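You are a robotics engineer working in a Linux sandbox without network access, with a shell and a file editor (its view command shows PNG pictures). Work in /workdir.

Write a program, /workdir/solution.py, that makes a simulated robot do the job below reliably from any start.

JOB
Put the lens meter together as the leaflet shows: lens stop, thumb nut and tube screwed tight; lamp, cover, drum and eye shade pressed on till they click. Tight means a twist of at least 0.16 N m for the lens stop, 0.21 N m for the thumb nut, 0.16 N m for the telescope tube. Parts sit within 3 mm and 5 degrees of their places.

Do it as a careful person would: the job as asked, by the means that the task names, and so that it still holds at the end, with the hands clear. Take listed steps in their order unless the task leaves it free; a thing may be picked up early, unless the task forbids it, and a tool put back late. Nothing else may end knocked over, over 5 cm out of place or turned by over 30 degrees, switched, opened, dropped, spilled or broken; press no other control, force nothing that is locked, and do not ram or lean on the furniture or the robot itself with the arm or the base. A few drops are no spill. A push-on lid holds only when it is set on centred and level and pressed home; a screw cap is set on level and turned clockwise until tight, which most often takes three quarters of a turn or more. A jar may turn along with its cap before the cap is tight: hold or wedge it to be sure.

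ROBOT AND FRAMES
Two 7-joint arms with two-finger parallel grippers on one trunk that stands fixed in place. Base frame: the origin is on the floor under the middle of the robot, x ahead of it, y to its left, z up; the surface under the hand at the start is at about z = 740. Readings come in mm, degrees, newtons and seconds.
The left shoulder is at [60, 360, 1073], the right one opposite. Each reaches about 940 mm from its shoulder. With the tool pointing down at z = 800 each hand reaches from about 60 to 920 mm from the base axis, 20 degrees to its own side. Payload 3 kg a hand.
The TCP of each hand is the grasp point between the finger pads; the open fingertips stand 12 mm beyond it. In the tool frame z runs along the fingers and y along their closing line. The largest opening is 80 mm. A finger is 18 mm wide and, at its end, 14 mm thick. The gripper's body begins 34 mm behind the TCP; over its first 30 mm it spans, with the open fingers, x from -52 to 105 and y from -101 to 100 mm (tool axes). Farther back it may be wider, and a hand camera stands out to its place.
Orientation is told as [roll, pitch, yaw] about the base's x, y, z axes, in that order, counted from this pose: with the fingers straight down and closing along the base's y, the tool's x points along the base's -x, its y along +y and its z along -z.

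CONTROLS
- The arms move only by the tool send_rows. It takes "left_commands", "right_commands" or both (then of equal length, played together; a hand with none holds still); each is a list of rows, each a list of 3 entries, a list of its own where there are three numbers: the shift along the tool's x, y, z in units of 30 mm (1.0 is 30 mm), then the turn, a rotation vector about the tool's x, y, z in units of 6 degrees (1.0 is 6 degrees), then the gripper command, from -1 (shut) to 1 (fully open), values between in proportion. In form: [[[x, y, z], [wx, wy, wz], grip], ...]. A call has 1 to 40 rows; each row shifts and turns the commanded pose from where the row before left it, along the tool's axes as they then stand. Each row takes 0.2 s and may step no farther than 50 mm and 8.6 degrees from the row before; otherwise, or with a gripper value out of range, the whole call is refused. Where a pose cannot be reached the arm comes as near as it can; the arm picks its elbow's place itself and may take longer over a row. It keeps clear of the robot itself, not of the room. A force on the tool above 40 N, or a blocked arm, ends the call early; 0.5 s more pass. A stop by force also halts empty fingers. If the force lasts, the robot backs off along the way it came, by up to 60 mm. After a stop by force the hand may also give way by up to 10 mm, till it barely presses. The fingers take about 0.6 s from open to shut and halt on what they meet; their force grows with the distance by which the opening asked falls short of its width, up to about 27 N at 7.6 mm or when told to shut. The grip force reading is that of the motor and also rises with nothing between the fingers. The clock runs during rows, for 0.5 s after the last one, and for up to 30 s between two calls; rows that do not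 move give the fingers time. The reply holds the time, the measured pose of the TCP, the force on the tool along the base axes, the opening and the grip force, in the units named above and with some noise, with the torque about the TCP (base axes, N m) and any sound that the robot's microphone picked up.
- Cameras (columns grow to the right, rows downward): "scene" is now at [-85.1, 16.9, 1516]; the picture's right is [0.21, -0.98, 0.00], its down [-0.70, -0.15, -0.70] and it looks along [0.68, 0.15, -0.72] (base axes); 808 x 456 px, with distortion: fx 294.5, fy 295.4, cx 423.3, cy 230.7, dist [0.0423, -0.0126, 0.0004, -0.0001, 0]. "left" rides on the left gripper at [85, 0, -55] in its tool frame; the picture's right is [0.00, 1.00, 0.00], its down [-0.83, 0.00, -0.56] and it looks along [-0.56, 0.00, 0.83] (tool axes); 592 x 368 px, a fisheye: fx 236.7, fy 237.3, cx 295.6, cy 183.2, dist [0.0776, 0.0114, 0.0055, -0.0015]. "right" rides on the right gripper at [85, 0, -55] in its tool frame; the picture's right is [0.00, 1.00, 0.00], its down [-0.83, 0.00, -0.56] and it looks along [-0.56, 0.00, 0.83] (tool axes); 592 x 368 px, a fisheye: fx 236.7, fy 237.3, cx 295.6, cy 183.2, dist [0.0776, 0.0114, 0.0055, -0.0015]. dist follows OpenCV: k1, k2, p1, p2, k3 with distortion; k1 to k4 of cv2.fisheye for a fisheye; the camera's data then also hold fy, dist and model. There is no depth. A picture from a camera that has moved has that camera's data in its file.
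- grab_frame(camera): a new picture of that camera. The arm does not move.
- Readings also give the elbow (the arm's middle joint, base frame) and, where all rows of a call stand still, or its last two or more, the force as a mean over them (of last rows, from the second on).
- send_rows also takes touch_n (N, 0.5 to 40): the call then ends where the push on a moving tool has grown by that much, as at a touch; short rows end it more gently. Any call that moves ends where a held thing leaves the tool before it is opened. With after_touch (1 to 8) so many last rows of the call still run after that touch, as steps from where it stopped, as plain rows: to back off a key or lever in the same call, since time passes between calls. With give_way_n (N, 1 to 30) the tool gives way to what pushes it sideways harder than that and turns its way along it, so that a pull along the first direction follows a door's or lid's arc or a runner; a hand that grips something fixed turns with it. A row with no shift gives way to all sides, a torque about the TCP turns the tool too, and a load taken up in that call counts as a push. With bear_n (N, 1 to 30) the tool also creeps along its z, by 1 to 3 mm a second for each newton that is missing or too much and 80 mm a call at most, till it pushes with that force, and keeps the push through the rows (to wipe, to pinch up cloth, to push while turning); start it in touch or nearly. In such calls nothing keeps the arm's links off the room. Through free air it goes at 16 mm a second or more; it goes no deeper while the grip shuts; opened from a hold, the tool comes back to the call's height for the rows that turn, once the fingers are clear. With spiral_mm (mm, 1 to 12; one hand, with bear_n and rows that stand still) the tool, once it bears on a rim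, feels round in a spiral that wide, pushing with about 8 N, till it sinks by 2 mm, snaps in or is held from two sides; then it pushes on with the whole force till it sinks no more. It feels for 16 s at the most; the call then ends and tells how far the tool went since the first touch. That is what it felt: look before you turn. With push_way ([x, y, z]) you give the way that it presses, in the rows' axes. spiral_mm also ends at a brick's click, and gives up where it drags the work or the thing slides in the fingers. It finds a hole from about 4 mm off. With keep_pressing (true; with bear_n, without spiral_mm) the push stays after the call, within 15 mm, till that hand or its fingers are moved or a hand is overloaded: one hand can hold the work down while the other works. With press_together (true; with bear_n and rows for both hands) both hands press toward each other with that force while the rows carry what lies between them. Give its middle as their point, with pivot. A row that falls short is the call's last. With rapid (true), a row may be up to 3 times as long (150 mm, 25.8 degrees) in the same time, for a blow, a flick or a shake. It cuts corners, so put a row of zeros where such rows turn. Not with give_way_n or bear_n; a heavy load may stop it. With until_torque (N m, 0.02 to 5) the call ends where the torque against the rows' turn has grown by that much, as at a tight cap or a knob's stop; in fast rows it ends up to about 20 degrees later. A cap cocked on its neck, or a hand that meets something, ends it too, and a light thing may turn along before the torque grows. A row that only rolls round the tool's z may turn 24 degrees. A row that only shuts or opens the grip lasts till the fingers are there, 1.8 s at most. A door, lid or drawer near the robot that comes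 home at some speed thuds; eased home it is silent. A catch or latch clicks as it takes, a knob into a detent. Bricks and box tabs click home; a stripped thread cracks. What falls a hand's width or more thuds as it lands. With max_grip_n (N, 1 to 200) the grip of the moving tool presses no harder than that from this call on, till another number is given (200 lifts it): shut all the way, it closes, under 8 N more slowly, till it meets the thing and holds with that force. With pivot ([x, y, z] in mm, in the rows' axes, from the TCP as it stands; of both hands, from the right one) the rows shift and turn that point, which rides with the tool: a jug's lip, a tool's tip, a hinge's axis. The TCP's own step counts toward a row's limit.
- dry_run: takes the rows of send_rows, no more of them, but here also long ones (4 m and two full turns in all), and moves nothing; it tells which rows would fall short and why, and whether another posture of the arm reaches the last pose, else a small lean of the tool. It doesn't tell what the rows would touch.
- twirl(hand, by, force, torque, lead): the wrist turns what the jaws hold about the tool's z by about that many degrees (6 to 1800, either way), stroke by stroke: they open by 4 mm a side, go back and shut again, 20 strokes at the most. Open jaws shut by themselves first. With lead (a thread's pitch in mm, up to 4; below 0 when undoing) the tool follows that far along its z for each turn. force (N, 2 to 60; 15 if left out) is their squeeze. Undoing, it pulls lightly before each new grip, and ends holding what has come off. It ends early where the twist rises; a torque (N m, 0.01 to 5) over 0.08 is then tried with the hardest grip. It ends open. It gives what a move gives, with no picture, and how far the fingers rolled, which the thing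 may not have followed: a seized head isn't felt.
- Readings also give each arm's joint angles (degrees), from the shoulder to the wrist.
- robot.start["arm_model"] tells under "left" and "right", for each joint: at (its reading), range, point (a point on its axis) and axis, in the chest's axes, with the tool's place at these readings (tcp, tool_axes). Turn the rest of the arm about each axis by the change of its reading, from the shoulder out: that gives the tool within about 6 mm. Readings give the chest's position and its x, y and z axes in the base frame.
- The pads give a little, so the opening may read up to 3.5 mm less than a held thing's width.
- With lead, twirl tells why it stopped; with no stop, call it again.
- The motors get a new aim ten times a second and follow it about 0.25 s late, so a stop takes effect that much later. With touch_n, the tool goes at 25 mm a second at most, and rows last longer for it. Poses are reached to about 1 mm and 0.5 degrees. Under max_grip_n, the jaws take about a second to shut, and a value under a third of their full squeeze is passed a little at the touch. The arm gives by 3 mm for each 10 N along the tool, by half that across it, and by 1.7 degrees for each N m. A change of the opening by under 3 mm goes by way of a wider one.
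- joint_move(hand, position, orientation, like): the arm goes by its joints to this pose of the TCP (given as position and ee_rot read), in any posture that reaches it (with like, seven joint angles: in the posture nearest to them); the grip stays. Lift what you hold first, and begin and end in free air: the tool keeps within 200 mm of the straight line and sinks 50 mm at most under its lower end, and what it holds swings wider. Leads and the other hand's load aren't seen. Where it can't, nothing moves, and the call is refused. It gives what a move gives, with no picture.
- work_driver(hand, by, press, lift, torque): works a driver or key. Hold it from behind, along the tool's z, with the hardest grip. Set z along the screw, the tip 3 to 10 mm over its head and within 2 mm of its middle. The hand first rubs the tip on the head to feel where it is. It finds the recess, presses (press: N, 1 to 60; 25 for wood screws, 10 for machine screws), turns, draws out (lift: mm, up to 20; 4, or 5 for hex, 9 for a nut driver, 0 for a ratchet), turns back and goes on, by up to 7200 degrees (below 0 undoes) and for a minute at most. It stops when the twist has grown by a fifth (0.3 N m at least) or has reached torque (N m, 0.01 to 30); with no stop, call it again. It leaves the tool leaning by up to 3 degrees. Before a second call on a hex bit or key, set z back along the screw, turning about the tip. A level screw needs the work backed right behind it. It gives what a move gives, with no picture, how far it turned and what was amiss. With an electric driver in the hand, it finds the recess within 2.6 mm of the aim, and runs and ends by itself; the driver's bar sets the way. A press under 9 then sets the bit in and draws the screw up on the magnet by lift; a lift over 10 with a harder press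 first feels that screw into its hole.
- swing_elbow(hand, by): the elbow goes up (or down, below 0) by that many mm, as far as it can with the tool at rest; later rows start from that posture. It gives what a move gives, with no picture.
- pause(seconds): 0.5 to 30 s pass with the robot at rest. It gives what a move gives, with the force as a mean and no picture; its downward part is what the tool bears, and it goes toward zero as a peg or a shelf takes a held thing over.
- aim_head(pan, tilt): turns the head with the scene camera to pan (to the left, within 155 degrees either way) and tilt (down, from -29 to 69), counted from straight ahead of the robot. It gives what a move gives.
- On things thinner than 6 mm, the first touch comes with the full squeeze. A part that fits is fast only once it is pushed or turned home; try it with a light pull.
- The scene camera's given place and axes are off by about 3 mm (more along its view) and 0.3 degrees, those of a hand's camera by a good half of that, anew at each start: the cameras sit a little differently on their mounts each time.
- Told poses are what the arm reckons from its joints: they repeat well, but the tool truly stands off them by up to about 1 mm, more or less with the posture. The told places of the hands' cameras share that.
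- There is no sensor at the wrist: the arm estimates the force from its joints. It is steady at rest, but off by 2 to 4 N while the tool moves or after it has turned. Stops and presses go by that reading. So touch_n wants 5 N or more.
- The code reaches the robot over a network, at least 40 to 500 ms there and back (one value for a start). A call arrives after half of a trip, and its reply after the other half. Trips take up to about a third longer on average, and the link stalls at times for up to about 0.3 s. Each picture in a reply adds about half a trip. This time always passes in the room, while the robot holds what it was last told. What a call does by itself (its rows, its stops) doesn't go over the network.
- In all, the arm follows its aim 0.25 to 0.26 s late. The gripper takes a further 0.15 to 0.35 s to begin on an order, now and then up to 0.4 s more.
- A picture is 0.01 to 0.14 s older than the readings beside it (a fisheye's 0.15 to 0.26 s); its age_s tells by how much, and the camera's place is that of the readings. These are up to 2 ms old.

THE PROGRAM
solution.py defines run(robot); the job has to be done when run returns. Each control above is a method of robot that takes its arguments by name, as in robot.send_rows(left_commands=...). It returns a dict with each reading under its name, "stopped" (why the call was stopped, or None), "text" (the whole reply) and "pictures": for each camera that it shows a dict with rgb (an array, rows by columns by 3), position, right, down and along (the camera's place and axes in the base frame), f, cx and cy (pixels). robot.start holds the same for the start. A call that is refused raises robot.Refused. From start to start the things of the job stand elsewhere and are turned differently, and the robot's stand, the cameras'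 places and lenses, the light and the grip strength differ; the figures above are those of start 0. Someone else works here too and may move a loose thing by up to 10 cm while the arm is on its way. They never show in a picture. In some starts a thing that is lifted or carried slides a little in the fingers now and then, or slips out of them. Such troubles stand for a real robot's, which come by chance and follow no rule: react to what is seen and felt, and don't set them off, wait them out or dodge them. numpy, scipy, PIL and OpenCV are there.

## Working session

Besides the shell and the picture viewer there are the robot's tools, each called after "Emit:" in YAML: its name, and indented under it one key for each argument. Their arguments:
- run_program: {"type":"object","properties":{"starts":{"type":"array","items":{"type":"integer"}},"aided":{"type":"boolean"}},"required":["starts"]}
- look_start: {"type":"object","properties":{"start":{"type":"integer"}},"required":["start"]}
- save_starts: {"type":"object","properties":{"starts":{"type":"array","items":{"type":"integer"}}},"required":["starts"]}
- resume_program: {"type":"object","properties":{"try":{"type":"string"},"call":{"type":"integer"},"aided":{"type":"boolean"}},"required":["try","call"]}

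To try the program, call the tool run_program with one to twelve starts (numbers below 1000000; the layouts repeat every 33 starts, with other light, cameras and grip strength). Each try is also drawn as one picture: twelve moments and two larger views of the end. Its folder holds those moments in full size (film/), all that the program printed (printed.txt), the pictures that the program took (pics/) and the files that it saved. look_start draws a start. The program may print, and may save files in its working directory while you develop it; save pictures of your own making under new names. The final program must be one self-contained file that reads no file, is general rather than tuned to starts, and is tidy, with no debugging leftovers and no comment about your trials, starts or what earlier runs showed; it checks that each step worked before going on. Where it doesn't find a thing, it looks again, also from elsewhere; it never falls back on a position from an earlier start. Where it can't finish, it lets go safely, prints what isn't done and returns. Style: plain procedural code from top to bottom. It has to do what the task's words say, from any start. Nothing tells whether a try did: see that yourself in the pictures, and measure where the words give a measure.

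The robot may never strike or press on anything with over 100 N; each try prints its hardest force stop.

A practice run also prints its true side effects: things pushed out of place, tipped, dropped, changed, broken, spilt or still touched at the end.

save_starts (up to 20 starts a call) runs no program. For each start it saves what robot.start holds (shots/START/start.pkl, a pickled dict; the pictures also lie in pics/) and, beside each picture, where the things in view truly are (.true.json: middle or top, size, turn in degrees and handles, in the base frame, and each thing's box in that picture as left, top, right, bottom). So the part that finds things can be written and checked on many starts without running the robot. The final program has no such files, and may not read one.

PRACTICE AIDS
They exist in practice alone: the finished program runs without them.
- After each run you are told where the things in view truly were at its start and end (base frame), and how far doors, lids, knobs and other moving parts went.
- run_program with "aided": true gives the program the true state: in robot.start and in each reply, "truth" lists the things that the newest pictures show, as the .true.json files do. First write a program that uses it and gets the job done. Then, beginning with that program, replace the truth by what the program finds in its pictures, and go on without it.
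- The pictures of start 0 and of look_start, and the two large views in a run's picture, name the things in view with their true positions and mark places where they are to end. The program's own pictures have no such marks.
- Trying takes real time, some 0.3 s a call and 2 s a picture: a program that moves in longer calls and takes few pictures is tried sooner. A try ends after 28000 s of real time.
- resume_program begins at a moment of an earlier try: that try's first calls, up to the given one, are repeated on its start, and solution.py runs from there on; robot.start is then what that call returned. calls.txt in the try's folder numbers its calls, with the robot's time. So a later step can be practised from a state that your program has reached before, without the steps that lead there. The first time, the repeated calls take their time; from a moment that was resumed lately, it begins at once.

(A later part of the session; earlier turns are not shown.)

```bash
cd /workdir && cat src/e_move.py src/f_plan.py
```

```text
# ---------------------------------------------------------------- moving

HANDS = ("left", "right")


class Setback(Exception):
    """A step went otherwise than planned."""


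def call(control, **arguments):
    reply = getattr(NOW["robot"], control)(**arguments)
    NOW["reading"] = reply
    NOW["heard"] += " " + str(reply.get("heard", ""))
    note_reply(control, arguments, reply)  #dbg
    return reply


def reading(hand, what):
    return np.array(NOW["reading"][f"{hand}_{what}"], float)


def tool(hand):
    pose = shift(*reading(hand, "position"))
    pose[:3, :3] = Rotation.from_euler("xyz", reading(hand, "ee_rot"), degrees=True).as_matrix()
    return pose @ DOWN


def look(hand):
    picture = NOW["robot"].grab_frame(camera=hand)["pictures"][hand]
    view = make_view(hand, picture, tool(hand), float(reading(hand, "gripper_width")))
    note_view(view)  #dbg
    return view


def way(start, end, shares, spin=0.0):
    """Poses at shares of the straight way between two; of the turn, spin goes about the vertical."""
    rest = turn_of(inverse(start) @ turn(z=-spin) @ end)
    poses = np.array([turn(z=spin * share) @ start @ turn(*rest * share) for share in shares])
    poses[:, :3, 3] = start[:3, 3] + np.outer(shares, (end - start)[:3, 3])
    return poses


def eased(start, end, spin=0.0):
    """A way, cut into rows, that starts and ends gently."""
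    distance = apart(start, end)[0]
    angle = np.hypot(spin, apart(start, turn(z=-spin) @ end)[1])
    count = int(np.ceil(max(distance / 30, angle / 5, 0.55 * np.sqrt(distance), 1)))
    return list(way(start, end, (1 - np.cos(np.pi * np.arange(1, count + 1) / count)) / 2, spin))


def rows_through(hand, poses):
    steps = [inverse(one) @ two for one, two in zip([NOW["aim"][hand], *poses], poses)]
    grip = float(np.clip(NOW["opening"][hand] / 40 - 1, -1, 1))
    return [[(step[:3, 3] / 30).tolist(), (turn_of(step) / 6).tolist(), grip] for step in steps]


def play(hand, poses, **options):
    """Send the tool through the poses, one a row; give why it stopped early, if it did."""
    for first in range(0, len(poses), 40):
        some = poses[first:first + 40]
        stopped = call("send_rows", **{f"{hand}_commands": rows_through(hand, some)}, **options)["stopped"]
        NOW["aim"][hand] = tool(hand) if stopped else some[-1]
        if stopped:
            return stopped
    return None


def follow(hand, poses):
    """Move through free air, where the measured pose also tells where the commanded one lies."""
    stopped = play(hand, poses + poses[-1:])
    distance, angle = apart(tool(hand), poses[-1])
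    note_miss(tool(hand), poses[-1])  #dbg
    NOW["aim"][hand] = way(NOW["aim"][hand], tool(hand), [0.2 if distance < 2 and angle < 1 else 1])[0]
    if stopped or distance > 8 or angle > 4:
        raise Setback(f"the {hand} hand did not get where it was sent")


def push(hand, depth, force, step=2.0):
    """Go straight down by up to depth, till the push has grown by the force; tell whether it did."""
    start, count = NOW["aim"][hand], int(abs(depth) / step) + 1
    stopped = play(hand, [shift(z=-depth * (i + 1) / count) @ start for i in range(count)], touch_n=force)
    if stopped and "line" in stopped:
        NOW["aim"][hand] = shift(z=tool(hand)[2, 3] - start[2, 3]) @ start
    return bool(stopped)


def glide(hand, pose):
    follow(hand, eased(NOW["aim"][hand], pose))


def rise(hand, height):
    glide(hand, shift(z=height) @ NOW["aim"][hand])


def set_fingers(hand, opening, **options):
    NOW["opening"][hand] = opening
    play(hand, [NOW["aim"][hand]] * 2, **options)


def falls_short(hand, poses):
    reply = NOW["robot"].dry_run(**{f"{hand}_commands": rows_through(hand, poses)})
    [note("  dry", v[:300]) for k, v in reply.items() if "short" in k]  #dbg
    return bool(reply.get(f"{hand} hand would fall short"))


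def travel(hand, goal, load=None):
    """Go up as far as needed, across and down to the goal; load are points of what the hand holds."""
    start, heights = NOW["aim"][hand], relief()[-1]
    spin = wound(hand, goal) - wound(hand, start)
    points = np.vstack([skin(HAND, 12), fingers(80), fingers(20)] + ([] if load is None else [load]))
    path = way(start, goal, np.linspace(0, 1, 50), spin)
    level = min((path[:, 2, 3] + sunk(heights, path, points)).max() + 18, 1100)
    over = [shift(z=max(0, level - pose[2, 3])) @ pose for pose in (start, goal)]
    if not falls_short(hand, [*way(*over, np.linspace(0, 1, 12), spin), goal]):
        follow(hand, eased(start, over[0]) + eased(*over, spin) + eased(over[1], goal))
        return
    over = [shift(z=max(0, 1060 - pose[2, 3])) @ pose for pose in (start, goal)]
    play(hand, eased(start, over[0]))
    turned = Rotation.from_matrix((over[1] @ DOWN)[:3, :3]).as_euler("xyz", degrees=True)
    try:
        call("joint_move", hand=hand, position=over[1][:3, 3].tolist(), orientation=turned.tolist(),
             like=postures(hand, goal[None])[0][0].tolist())
    except NOW["robot"].Refused as refusal:
        raise Setback(f"the {hand} arm finds no way there") from refusal
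    NOW["aim"][hand] = tool(hand)
    glide(hand, goal)


def park(hand):
    pose = shift(330, 470 * side_of(hand), 1060) @ DOWN
    if apart(NOW["aim"][hand], pose)[0] > 20:
        travel(hand, pose)


def take_turn(hand):
    """Get the other hand out of this one's way."""
    park(HANDS[hand == "left"])
# ---------------------------------------------------------------- the leaflet's steps

# The part, its seat in the base's frame, and the height at which it first meets the meter.
STEPS = [
    ("lamp", (0, -7, 52), 65),
    ("battery", (-54, -69, 10), 43),
    ("battery", (-32, -69, 10), 43),
    ("wheel", (0, -7, 40), 77),
    ("cover", (-43, -69, 40), 59),
    ("drum", (-54, -11, 40), 51),
    ("stop", (0, -7, 53), 77),
    ("table", (0, 30, 88), 102),
    ("pad", (58, -42, 40), 45),
    ("arm", (58, 5, 72), 97),
    ("pin", (58, -23, 72.5), 84),
    ("pin", (58, -42, 72.5), 84),
    ("pin", (58, -61, 72.5), 84),
    ("bridge", (0, 71, 124), 167),
    ("nut", (0, 71, 150), 167),
    ("tube", (0, -7, 125), 134),
    ("eyepiece", (0, -7, 156.5), 170),
    ("shade", (0, -7, 182.5), 188.5),
]
PRESSED = {"lamp", "cover", "drum", "shade"}
LET_SINK = {"wheel": 8}
TWISTS = {"stop": 0.16, "nut": 0.21, "tube": 0.16}

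# Where a part is held: x, y, height of the fingertips, yaw of the hand, width there.
GRIPS = {
    "lamp": [(0, 0, 15, 0, 16)],
    "battery": [(0, 0, 36, 0, 14)],
    "wheel": [(0, 0, 3, 0, 56)],
    "cover": [(0, 0, 7, 0, 29), (0, 0, 7, 90, 53)],
    "drum": [(0, 0, 7, 0, 33)],
    "stop": [(0, 0, 16, 0, 33)],
    "table": [(x, 0, 3, yaw, 14) for x in (45, 48) for yaw in (0, 180)],
    "pad": [(0, y, 6.6, 90, 18) for y in (0, -10, 10)] + [(0, 0, 6.6, 0, 56)],
    "arm": [(0, y, 2.5, yaw, width) for y, width in ((0, 20), (-30, 16)) for yaw in (90, 270)],
    "pin": [(0, 0, 13.5, 0, 10)],
    "bridge": [(0, 0, 12, yaw, 42) for yaw in (0, 180)] + [(0, -5, 10, yaw, 72) for yaw in (90, 270)],
    "tube": [(0, 0, 24, 0, 32)],
    "nut": [(0, 0, 3, 0, 30)],
    "eyepiece": [(0, 0, 15.5, 0, 30)],
    "shade": [(0, 0, 2.5, 0, 38)],
}
PITCHES = (0, 8, -8, 16, -16, 24, -24, 31, -32, -42)


def spins(count):
    return np.array([turn(z=360 * i / count) for i in range(count)])


def like_yaws(kind):
    """The turns about its own axis that leave a part as it is."""
    return spins(36 if kind in ROUND else 1 if kind in ("arm", "bridge") else 2)


def grips(kind):
    """Tool poses in the part's frame, the widths held there, and their costs."""
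    found = []
    for x, y, tips, yaw, width in GRIPS[kind]:
        for pitch in PITCHES:
            height = tips + 12 * np.cos(np.radians(pitch)) + 9 * abs(np.sin(np.radians(pitch)))
            cost = abs(pitch) / 20 + (pitch / 25) ** 2 + abs(y) / 15 + max(0, width - 56) / 8
            found.append((shift(x, y, height) @ turn(z=yaw) @ turn(y=-pitch) @ DOWN, width, cost))
    return [np.array(column) for column in zip(*found)]


def holds(maps, poses, choices, slack):
    """The tool poses for each grip at each pose of a part, and what they cost each hand."""
    tools = poses @ choices[0][:, None]
    costs = np.full((len(HANDS), *tools.shape[:2]), np.inf)
    for width in set(choices[1]):
        some = (choices[1] == width)[:, None] & (abs(tools[..., 2, 1]) < 0.12) & (tools[..., 2, 2] < -0.5)
        costs[:, some] = crowding(maps, tools[some], min(80, width + slack))
    free = np.isfinite(costs[0])
    if free.any():
        costs[:, free] += [strain(hand, maps, tools[free]) for hand in HANDS]
    return tools, costs


def pairings(choices, picks, puts):
    """The cost of each hand, grip, way to pick and way to put."""
    costs = choices[2][:, None, None] + picks[1][..., None] + puts[1][..., None, :]
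    for cost, hand in zip(costs, HANDS):
        start, end = wound(hand, picks[0])[..., None], wound(hand, puts[0])[:, None]
        cost += abs(start - end) / 300 + abs(end - bearing(hand, puts[0])[:, None]) / 400
        cost += 0.3 * (hand != NOW["hand"])
    return costs


def cheapest(choices, picks, puts, seats):
    costs = pairings(choices, picks, puts)
    hand, grip, i, j = np.unravel_index(costs.argmin(), costs.shape)
    return {"cost": costs.min(), "hand": HANDS[hand], "grip": choices[0][grip], "width": choices[1][grip],
            "parts": (choices[2][grip], picks[1][hand, grip, i], puts[1][hand, grip, j]),  #dbg
            "pick": picks[0][grip, i], "put": puts[0][grip, j], "seats": seats}


def free_spots(kind, maps):
    """A few places on the mat with room to set a part down, best first."""
    spots = carry(NOW["mat"], lattice(np.arange(-125, 130, 15), np.arange(-330, 331, 15))).reshape(-1, 3)
    room, tall = [cv2.distanceTransform(np.uint8(maps[0] <= TABLE_Z + height), cv2.DIST_L2, 3)[cells(spots)]
                  for height in (1, 60)]
    room -= np.linalg.norm((corners(kind) - middle(kind))[:, :2], axis=1).max()
    merit = np.minimum(room, 60) / 20 + np.minimum(tall, 150) / 40 - np.where(room < 12, np.inf, 0)
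    for hand in HANDS:
        reach = np.linalg.norm(spots - shoulder(hand), axis=1)
        merit -= np.clip(reach - 720, 0, 150) / 100 + np.maximum(520 - reach, 0) / 50
    found = []
    while len(found) < 4 and np.isfinite(merit.max()):
        found.append(spots[merit.argmax()])
        merit[np.linalg.norm(spots - found[-1], axis=1) < 130] = -np.inf
    return found


def plan(part, seat):
    """The best way to take a part to its seat, or else to a spot from where it gets there."""
    kind, maps = part["kind"], relief(but=part)
    choices, alike = grips(kind), like_yaws(kind)
    picks = holds(maps, part["pose"] @ alike, choices, 10)
    puts = holds(maps, NOW["base"] @ shift(*seat) @ shift(z=LET_SINK.get(kind, 0)) @ alike, choices, 7)
    if kind in TWISTS:
        puts[1][:] = np.max([np.roll(puts[1], i, -1) for i in range(-3, 4)], 0)
    best = cheapest(choices, picks, puts, True)
    if best["cost"] < (choices[2][:, None] + puts[1]).min() + 5:
        return best
    for spot in free_spots(kind, maps):
        there = holds(maps, shift(*spot) @ spins(36) @ shift(*-middle(kind)[:2]), choices, 10)
        onward = pairings(choices, there, puts).min((0, 1, 3))
        onward = np.tile(onward.reshape(len(alike), -1).min(0), len(alike))
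        best = min(best, cheapest(choices, picks, (there[0], there[1] + onward + 3), False),
                   key=lambda route: route["cost"])
    if best["cost"] == np.inf:
        raise Setback(f"no hand can take the {kind} to its place")
    return best
```

```bash
cd /workdir && cat src/g_survey.py src/h_job.py dev/debug.py dev/build.py
```

```text
# ---------------------------------------------------------------- looking over the bench


def wake(robot):
    """Note how the robot stands; give the views that it starts with."""
    start = robot.start
    chest = shift(*start["chest position"])
    chest[:3, :3] = np.array(start["chest axes"]).T
    NOW.update(robot=robot, reading=start, chest=chest, creases={}, cast={}, hand=None, base=None,
               loose=[], fitted=[], heard="", opening={hand: 80 for hand in HANDS})
    NOW["aim"] = {hand: tool(hand) for hand in HANDS}
    NOW["arms"] = {hand: dict(start["arm_model"][hand], tool=inverse(chest) @ tool(hand)) for hand in HANDS}
    views = [make_view(name, picture, NOW["aim"].get(name, chest), 80) for name, picture in start["pictures"].items()]
    NOW["mount"] = {view["name"]: inverse(view["tool"]) @ told_pose(view) for view in views}
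    return views


def overview(spots):
    """Pictures from high over spots of the mat, taken from left to right."""
    views = []
    for i, spot in enumerate(spots):
        pose = shift(*carry(NOW["mat"], (*spot, 250))) @ DOWN
        hand = "left" if i == 0 or (pose[1, 3] > 0 and i < len(spots) - 1) else "right"
        take_turn(hand)
        travel(hand, pose)
        views.append(look(hand))
    return views


def overlap(kind, pose, other):
    """Whether a thing at the pose would stand in another's place."""
    hulls = [cv2.convexHull(np.float32(carry(at, corners(what))[:, :2]))
             for what, at in ((kind, pose), (other["kind"], other["pose"]))]
    return cv2.intersectConvexConvex(*hulls)[0] > 0.3 * min(cv2.contourArea(hull) for hull in hulls)


def survey(views):
    NOW["mat"] = find_mat(views)
    NOW["leaflet"] = NOW["mat"] @ shift(150, -170) @ turn(y=-64)
    views = overview([(-85, 270), (40, 200), (-85, 0), (40, -200), (-85, -290)])
    learn_cast(views)
    for hand in HANDS:
        calibrate([view for view in views if view["name"] == hand])
    NOW["mat"] = fit(SHAPES["mat"], NOW["mat"], views, [20, 20, 0, 0, 0, 3], (8, 5, 3, 2))[0]
    NOW["base"] = candidates(views, "base", [shift(z=TABLE_Z)], [])[0][1]
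    screens = standing()
    tries = [NOW["mat"] @ shift(170 + x, -170 + y) @ turn(z=yaw) @ turn(y=-61)
             for x in (-16, 16) for y in (-16, 16) for yaw in (-2, 0, 2)]
    sheet = best_match(views, "leaflet", tries, screens, 15)[1]
    NOW["leaflet"] = fit(SHAPES["leaflet"], sheet, views, [10, 10, 0, 0, 3, 3], (4, 3, 2), screens=screens)[0]
    wanted = [kind for kind, _, _ in STEPS]
    found = [(score, kind, pose) for kind in set(wanted)
             for score, pose in candidates(views, kind, [shift(z=TABLE_Z)], screens)]
    for score, kind, pose in sorted(found, key=lambda entry: -entry[0]):
        if score > 0.4 and kind in wanted and not any(overlap(kind, pose, other) for other in NOW["loose"]):
            wanted.remove(kind)
            NOW["loose"].append({"kind": kind, "pose": pose})
            note("found", kind, round(score, 2), pose[:2, 3])  #dbg
    note("missing", wanted)  #dbg
# ---------------------------------------------------------------- picking up


def pick(part, route):
    """Take hold of a part; give its pose in the tool frame."""
    hand, kind, width = route["hand"], part["kind"], route["width"]
    grip, screens = inverse(part["pose"]) @ route["pick"], standing(but=part)
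    free_yaw = 0 if kind in ROUND else 5
    take_turn(hand)
    NOW["opening"][hand] = 80
    travel(hand, shift(z=100) @ route["pick"])
    views = [look(hand)]
    centre = carry(part["pose"], middle(kind))
    tries = [spun(part["pose"], centre, yaw) for yaw in ([0] if kind in ROUND else (-4, -2, 0, 2, 4))]
    score, pose = best_match(views, kind, tries, screens, 6)
    pose, share = fit(SHAPES[kind], pose, views, [3, 3, 0, 0, 0, free_yaw], (3, 2, 1.5), screens=screens)
    note("  above", round(score, 2), round(share, 2), (pose - part["pose"])[:3, 3])  #dbg
    show(views[-1], kind + " above", [(SHAPES[kind], pose)])  #dbg
    if score < 0.45:
        found = candidates(views, kind, [shift(z=TABLE_Z)], screens)
        note("  moved?", [(round(s, 2), p[:2, 3]) for s, p in found])  #dbg
        part["pose"] = found[0][1]
        raise Setback(f"the {kind} is not where it was")
    NOW["opening"][hand] = min(80, width + 10)
    top = carry(pose, corners(kind))[:, 2].max()
    glide(hand, shift(z=top + 18 - (pose @ grip)[2, 3]) @ pose @ grip)
    views.append(look(hand))
    new, share = fit(SHAPES[kind], pose, views, [3, 3, 0.05, 0, 0, free_yaw], (4, 3, 2, 1.5), screens=screens)
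    note("  near", round(share, 2), (inverse(tool(hand)) @ (new - pose))[:3, 3], "z", new[2, 3].round(2))  #dbg
    pose = new
    show(views[-1], kind + " near", [(SHAPES[kind], pose)])  #dbg
    glide(hand, pose @ grip)
    set_fingers(hand, 0)
    off = inverse(tool(hand)) @ pose @ grip
    note("  width", reading(hand, "gripper_width"), "off", off[:3, 3], turn_of(off))  #dbg
    NOW["loose"] = [other for other in NOW["loose"] if other is not part]
    return shift(off[0, 3], 0, off[2, 3]) @ turn(y=turn_of(off)[1]) @ inverse(route["grip"])


def in_hand(view, kind, held):
    at = view["tool"]
    ray = unit(carry(held, middle(kind)) - NOW["mount"][view["name"]][:3, 3])
    frame = at @ turn(y=np.degrees(np.arctan2(ray[0], ray[2])))
    swing = 0 if kind in ROUND else 0.5
    pose, share = fit(SHAPES[kind], at @ held, [view], [2, 0.3, 0.05, 0, swing, 0], (5, 3, 2, 1.5, 1.5), frame=frame)
    change = inverse(at) @ pose @ inverse(held)  #dbg
    note("  in hand", round(share, 2), change[:3, 3], turn_of(change))  #dbg
    return inverse(at) @ pose


# ---------------------------------------------------------------- putting in place


def sight_base(view, screens, frame, reaches):
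    level = shift(*NOW["base"][:3, 3]) @ turn(z=yaw_of(NOW["base"]))
    pose, share = fit(meter(), level, [view], [3, 3, 1, 0.1, 0.1, 2], reaches, frame=frame, screens=screens)
    change = inverse(frame) @ pose @ inverse(level) @ frame  #dbg
    note("  base", round(share, 2), change[:3, 3], turn_of(change))  #dbg
    NOW["base"] = frame @ shift(*carry(inverse(frame) @ pose @ inverse(level), frame[:3, 3])) \
        @ turn(z=wrapped(yaw_of(pose) - yaw_of(level))) @ inverse(frame) @ level
    return share


def twist(hand, count):
    """The torque about the vertical, as a mean of so many readings."""
    torques = [reading(hand, "wrist_torque")[2]]
    for _ in range(count - 1):
        call("pause", seconds=0.5)
        torques.append(reading(hand, "wrist_torque")[2])
    return np.mean(torques)


def screw(hand, kind, width, axis):
    middle_pose = NOW["aim"][hand]
    yaws = np.arange(-90, 91, 5)
    poses = np.array([spun(middle_pose, axis, yaw) for yaw in yaws])
    costs = trouble(hand, relief(), shift(z=-4) @ poses, width + 8)
    blocked = yaws[(costs > max(6, costs[abs(yaws) <= 25].max())) | (abs(yaws) == 90)]
    low, high = blocked[blocked < 0].max() + 5, blocked[blocked > 0].min() - 5
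    note("  strokes", low, high)  #dbg
    first = 0
    for stroke in range(24):
        level = shift(z=tool(hand)[2, 3] - middle_pose[2, 3]) @ middle_pose
        if stroke:
            follow(hand, [spun(level, axis, yaw) for yaw in np.linspace(low, high, int((high - low) / 7.5) + 2)[1:]])
            first = high
        set_fingers(hand, 0, max_grip_n=15)
        yaws = np.linspace(first, low, int((first - low) / 7.5) + 2)[1:]
        play(hand, [shift(z=-1.5 - (first - yaw) / 120) @ spun(level, axis, yaw) for yaw in yaws])
        wound_up = twist(hand, 1)
        w, f = reading(hand, "gripper_width"), reading(hand, "wrist_force")  #dbg
        set_fingers(hand, width + 8, max_grip_n=200)
        felt = wound_up - twist(hand, 1)
        note("   stroke", stroke, round(felt, 2), round(tool(hand)[2, 3] - NOW["base"][2, 3], 1), w, f - reading(hand, "wrist_force"), [(t["yaw"], t["foot_top_z"][0]) for t in NOW["reading"].get("truth", []) if kind in t["name"]])  #dbg
        if felt > TWISTS[kind] + 0.03:
            return


def clicked():
    return NOW["heard"].rfind("snap") > NOW["heard"].rfind("pop")


def put(kind, seat, entry, route, held):
    hand = route["hand"]
    seated = shift(*seat) @ turn(z=yaw_of(inverse(NOW["base"]) @ route["put"] @ inverse(route["grip"])))

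    def goal(height):
        return shift(z=height) @ NOW["base"] @ seated @ inverse(held)

    def gap():
        return tool(hand)[2, 3] - goal(0)[2, 3]

    clear = entry - seat[2]
    travel(hand, goal(clear + 12), carry(held, corners(kind)))
    view = look(hand)
    held = in_hand(view, kind, held)
    sight_base(view, [(SHAPES[kind], view["tool"] @ held)], NOW["base"] @ shift(*seat[:2], entry), (6, 4, 3, 2, 1.5))
    show(view, kind + " hover", [(meter(), NOW["base"]), (SHAPES[kind], view["tool"] @ held)])  #dbg
    glide(hand, goal(clear + 2.5))
    NOW["heard"] = ""
    push(hand, gap() - LET_SINK.get(kind, -4), 7)
    note("  down", (tool(hand) - goal(0))[:3, 3])  #dbg
    down = (tool(hand)[:3, :3].T @ [0, 0, -1]).tolist()
    for _ in range(2):
        if gap() > (min(clear - 2, 15) if kind in TWISTS else 2.2 + LET_SINK.get(kind, 0)):
            play(hand, [NOW["aim"][hand]] * 5, bear_n=8, spiral_mm=3, push_way=down)
            note("  spiral", (tool(hand) - goal(0))[:3, 3])  #dbg
    if kind in PRESSED and not clicked():
        push(hand, 10, 18, 1.5)
        note("  press", (tool(hand) - goal(0))[:3, 3])  #dbg
    view = look(hand)  #dbg
    show(view, kind + " in", [(SHAPES[kind], NOW["base"] @ seated)])  #dbg
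    if kind in TWISTS:
        screw(hand, kind, route["width"], carry(NOW["base"], seat))
    else:
        set_fingers(hand, route["width"] + 6)
    rise(hand, 40)
    view = look(hand)
    pose, share = fit(SHAPES[kind], NOW["base"] @ seated, [view], [0, 0, 5, 0, 0, 0], (6, 4, 3, 2), screens=[(meter(), NOW["base"])])
    NOW["fitted"].append((kind, seat))
    note("  seated", round(share, 2), (inverse(NOW["base"]) @ pose)[:3, 3])  #dbg
    show(view, kind + " done", [(SHAPES[kind], pose)])  #dbg


def set_down(kind, route, held):
    hand = route["hand"]
    pose = route["put"] @ inverse(route["grip"])
    travel(hand, shift(z=10) @ pose @ inverse(held), carry(held, corners(kind)))
    held = in_hand(look(hand), kind, held)
    glide(hand, shift(z=0.3) @ pose @ inverse(held))
    set_fingers(hand, route["width"] + 10)
    NOW["loose"].insert(0, {"kind": kind, "pose": pose})
    rise(hand, 40)


def steps(last=99):
    for kind, seat, entry in STEPS[len(NOW["fitted"]):last]:
        checkpoint(kind)  #dbg
        for _ in range(4):
            part = [part for part in NOW["loose"] if part["kind"] == kind][0]
            route = plan(part, seat)
            NOW["hand"] = route["hand"]
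            note_route(kind, route)  #dbg
            try:
                held = pick(part, route)
                if route["seats"]:
                    put(kind, seat, entry, route, held)
                    break
                set_down(kind, route, held)
            except Setback as setback:
                note("SETBACK", setback)  #dbg
                if not any(other is part for other in NOW["loose"]):
                    look(route["hand"])
                    set_fingers(route["hand"], 80)
                    rise(route["hand"], 60)
                    look(route["hand"])
                    NOW["fitted"].append((kind, seat))
                    break
    checkpoint("end")  #dbg


def run(robot):
    if not resumed(robot):  #dbg
        survey(wake(robot))
    steps()


# ================= dev only =================
import pickle as _pk, sys as _sys, time as _time, traceback as _tb, os as _os, glob as _glob
np.set_printoptions(precision=2, suppress=True, linewidth=200)
DEV = {"n": 0, "views": [], "k": 0}
def note(*a):
    print(*a, file=DEV["log"], flush=True); print(*a, file=DEV["full"], flush=True)
_STD = ('stopped','text','clock','pictures','truth','chest position','chest axes','head pan, tilt')
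def note_reply(control, arguments, r):
    h = "left" if "left_commands" in arguments else "right" if "right_commands" in arguments else arguments.get("hand", NOW.get("hand") or "left")
    a = {k: (len(v) if k.endswith("commands") else np.round(v, 2).tolist() if not isinstance(v, str) else v) for k, v in arguments.items()}
    extra = {k: v for k, v in r.items() if k not in _STD and not k.startswith(("left_", "right_", "stopped")) and "joints allow" not in k}
    print(f"      #{DEV['n']} {r['clock']} {control[:6]} {a} p{r[h+'_position']} r{r[h+'_ee_rot']} F{r[h+'_wrist_force']} T{r[h+'_wrist_torque']} w{r[h+'_gripper_width']} g{r[h+'_grip_force']} q{np.round(r[h+'_joint angles']).astype(int).tolist()}", r["stopped"] or "", extra or "", file=DEV["full"], flush=True)
    if extra or r["stopped"]: print(f"    #{DEV['n']}", (r["stopped"] or "").split("): ")[-1].replace("the force on the tool changed by as much as was asked", "touch").replace("the commanded pose now lies on the row's line, as far along as the tool got", "line"), extra or "", file=DEV["log"], flush=True)
def note_miss(a, b): print("        miss", (a - b)[:3, 3], turn_of(a @ inverse(b)), file=DEV["full"], flush=True)
def note_view(view):
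    view["n"] = DEV["n"]
    DEV["views"].append(dict({k: v for k, v in view.items() if k != "rgb"}, rgb=cv2.imencode(".png", np.uint8(view["rgb"]), [cv2.IMWRITE_PNG_COMPRESSION, 1])[1]))
    with open("views.bin", "ab") as f: _pk.dump(DEV["views"][-1], f)
    DEV["views"][-1] = None
def show(view, tag, items):
    uv = np.vstack([outline(view, s, T, [own_hand(view)] + [o for o in items if o[1] is not T])[1] for s, T in items] + [np.zeros((0, 2))])
    last = outline(view, *items[-1], [])[1]
    DEV.setdefault("shows", []).append((view["n"], tag, uv, last, items))
def note_route(kind, p):
    if p["cost"] < np.inf:
        note(f"{kind} #{DEV['n']} t={NOW['reading']['clock']} {p['hand']} pitch {np.degrees(np.arcsin(-p['grip'][2,0])):.0f} yaw {yaw_of(p['pick']):.0f}->{yaw_of(p['put']):.0f} costs", np.array(p["parts"]), "" if p["seats"] else "VIA %s" % p["put"][:2, 3])
    else: note(kind, "NO ROUTE")
def checkpoint(tag, **more):
    _pk.dump(({k: v for k, v in NOW.items() if k not in ("robot", "creases")}, more), open(f"ck_{DEV['n']}.pkl", "wb"))
    print("checkpoint", tag, DEV["n"], file=DEV["full"], flush=True)
def resumed(robot):
    if robot.start["clock"] < 0.5: return False
    state, DEV["more"] = _pk.loads(RESUME)
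    NOW.update(state, robot=robot, creases={}); DEV["n"] = RESUME_N
    for k, v in NOW.pop("camera fix", {}).items(): NOW["mount"][k] = NOW["mount"].get(k, v) @ v
    return True
class _Count:
    def __init__(self, robot): self._r = robot
    def __getattr__(self, k):
        v = getattr(self._r, k)
        if k in ("start", "Refused"): return v
        def f(**kw):
            DEV["n"] += 1
            return v(**kw)
        return f
_run = run
def run(robot):
    DEV["log"] = open("log.txt", "w"); DEV["full"] = open("full.txt", "w"); t = _time.time()
    try: _run(_Count(robot))
    except Exception: note(_tb.format_exc()); print("CRASH")
    note("END real", round(_time.time() - t), "cpu", round(_time.process_time()), "clock", NOW["reading"]["clock"], "calls", DEV["n"], "pics", len(DEV["views"]))
    _pk.dump((DEV["views"], DEV.get("shows", []), {k: v for k, v in NOW.items() if k not in ("robot", "creases")}), open("views.pkl", "wb"))
"""build.py [final] | [resume RUN N] [+extra.py]"""
import glob, sys, re
a=[x for x in sys.argv[1:] if not x.startswith('+')]; extra=[x[1:] for x in sys.argv[1:] if x.startswith('+')]
src='\n\n'.join(open(f).read() for f in sorted(glob.glob('/workdir/src/[a-z]_*.py')))
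if a[:1]==['final']:
    out=[];ded=None
    for l in src.split('\n'):
        ind=len(l)-len(l.lstrip())
        if ded is not None and l.strip() and ind<=ded: ded=None
        if l.endswith('#dbg'):
            if l.strip().startswith('if not resumed'): ded=ind
            continue
        out.append(l[4:] if ded is not None else l)
    src='\n'.join(out)
else:
    for e in extra: src+='\n\n'+open('/workdir/dev/'+e).read()
    src+=open('/workdir/dev/debug.py').read()
    if a[:1]==['resume']:
        src+=f"\nRESUME_N={a[2]}\nRESUME="+repr(open(glob.glob(f'/workdir/runs/{a[1]}*/ck_{a[2]}.pkl')[0],'rb').read())+'\n'
compile(src,'solution.py','exec'); open('/workdir/solution.py','w').write(src); print(len(src.split('\n')),'lines')
```

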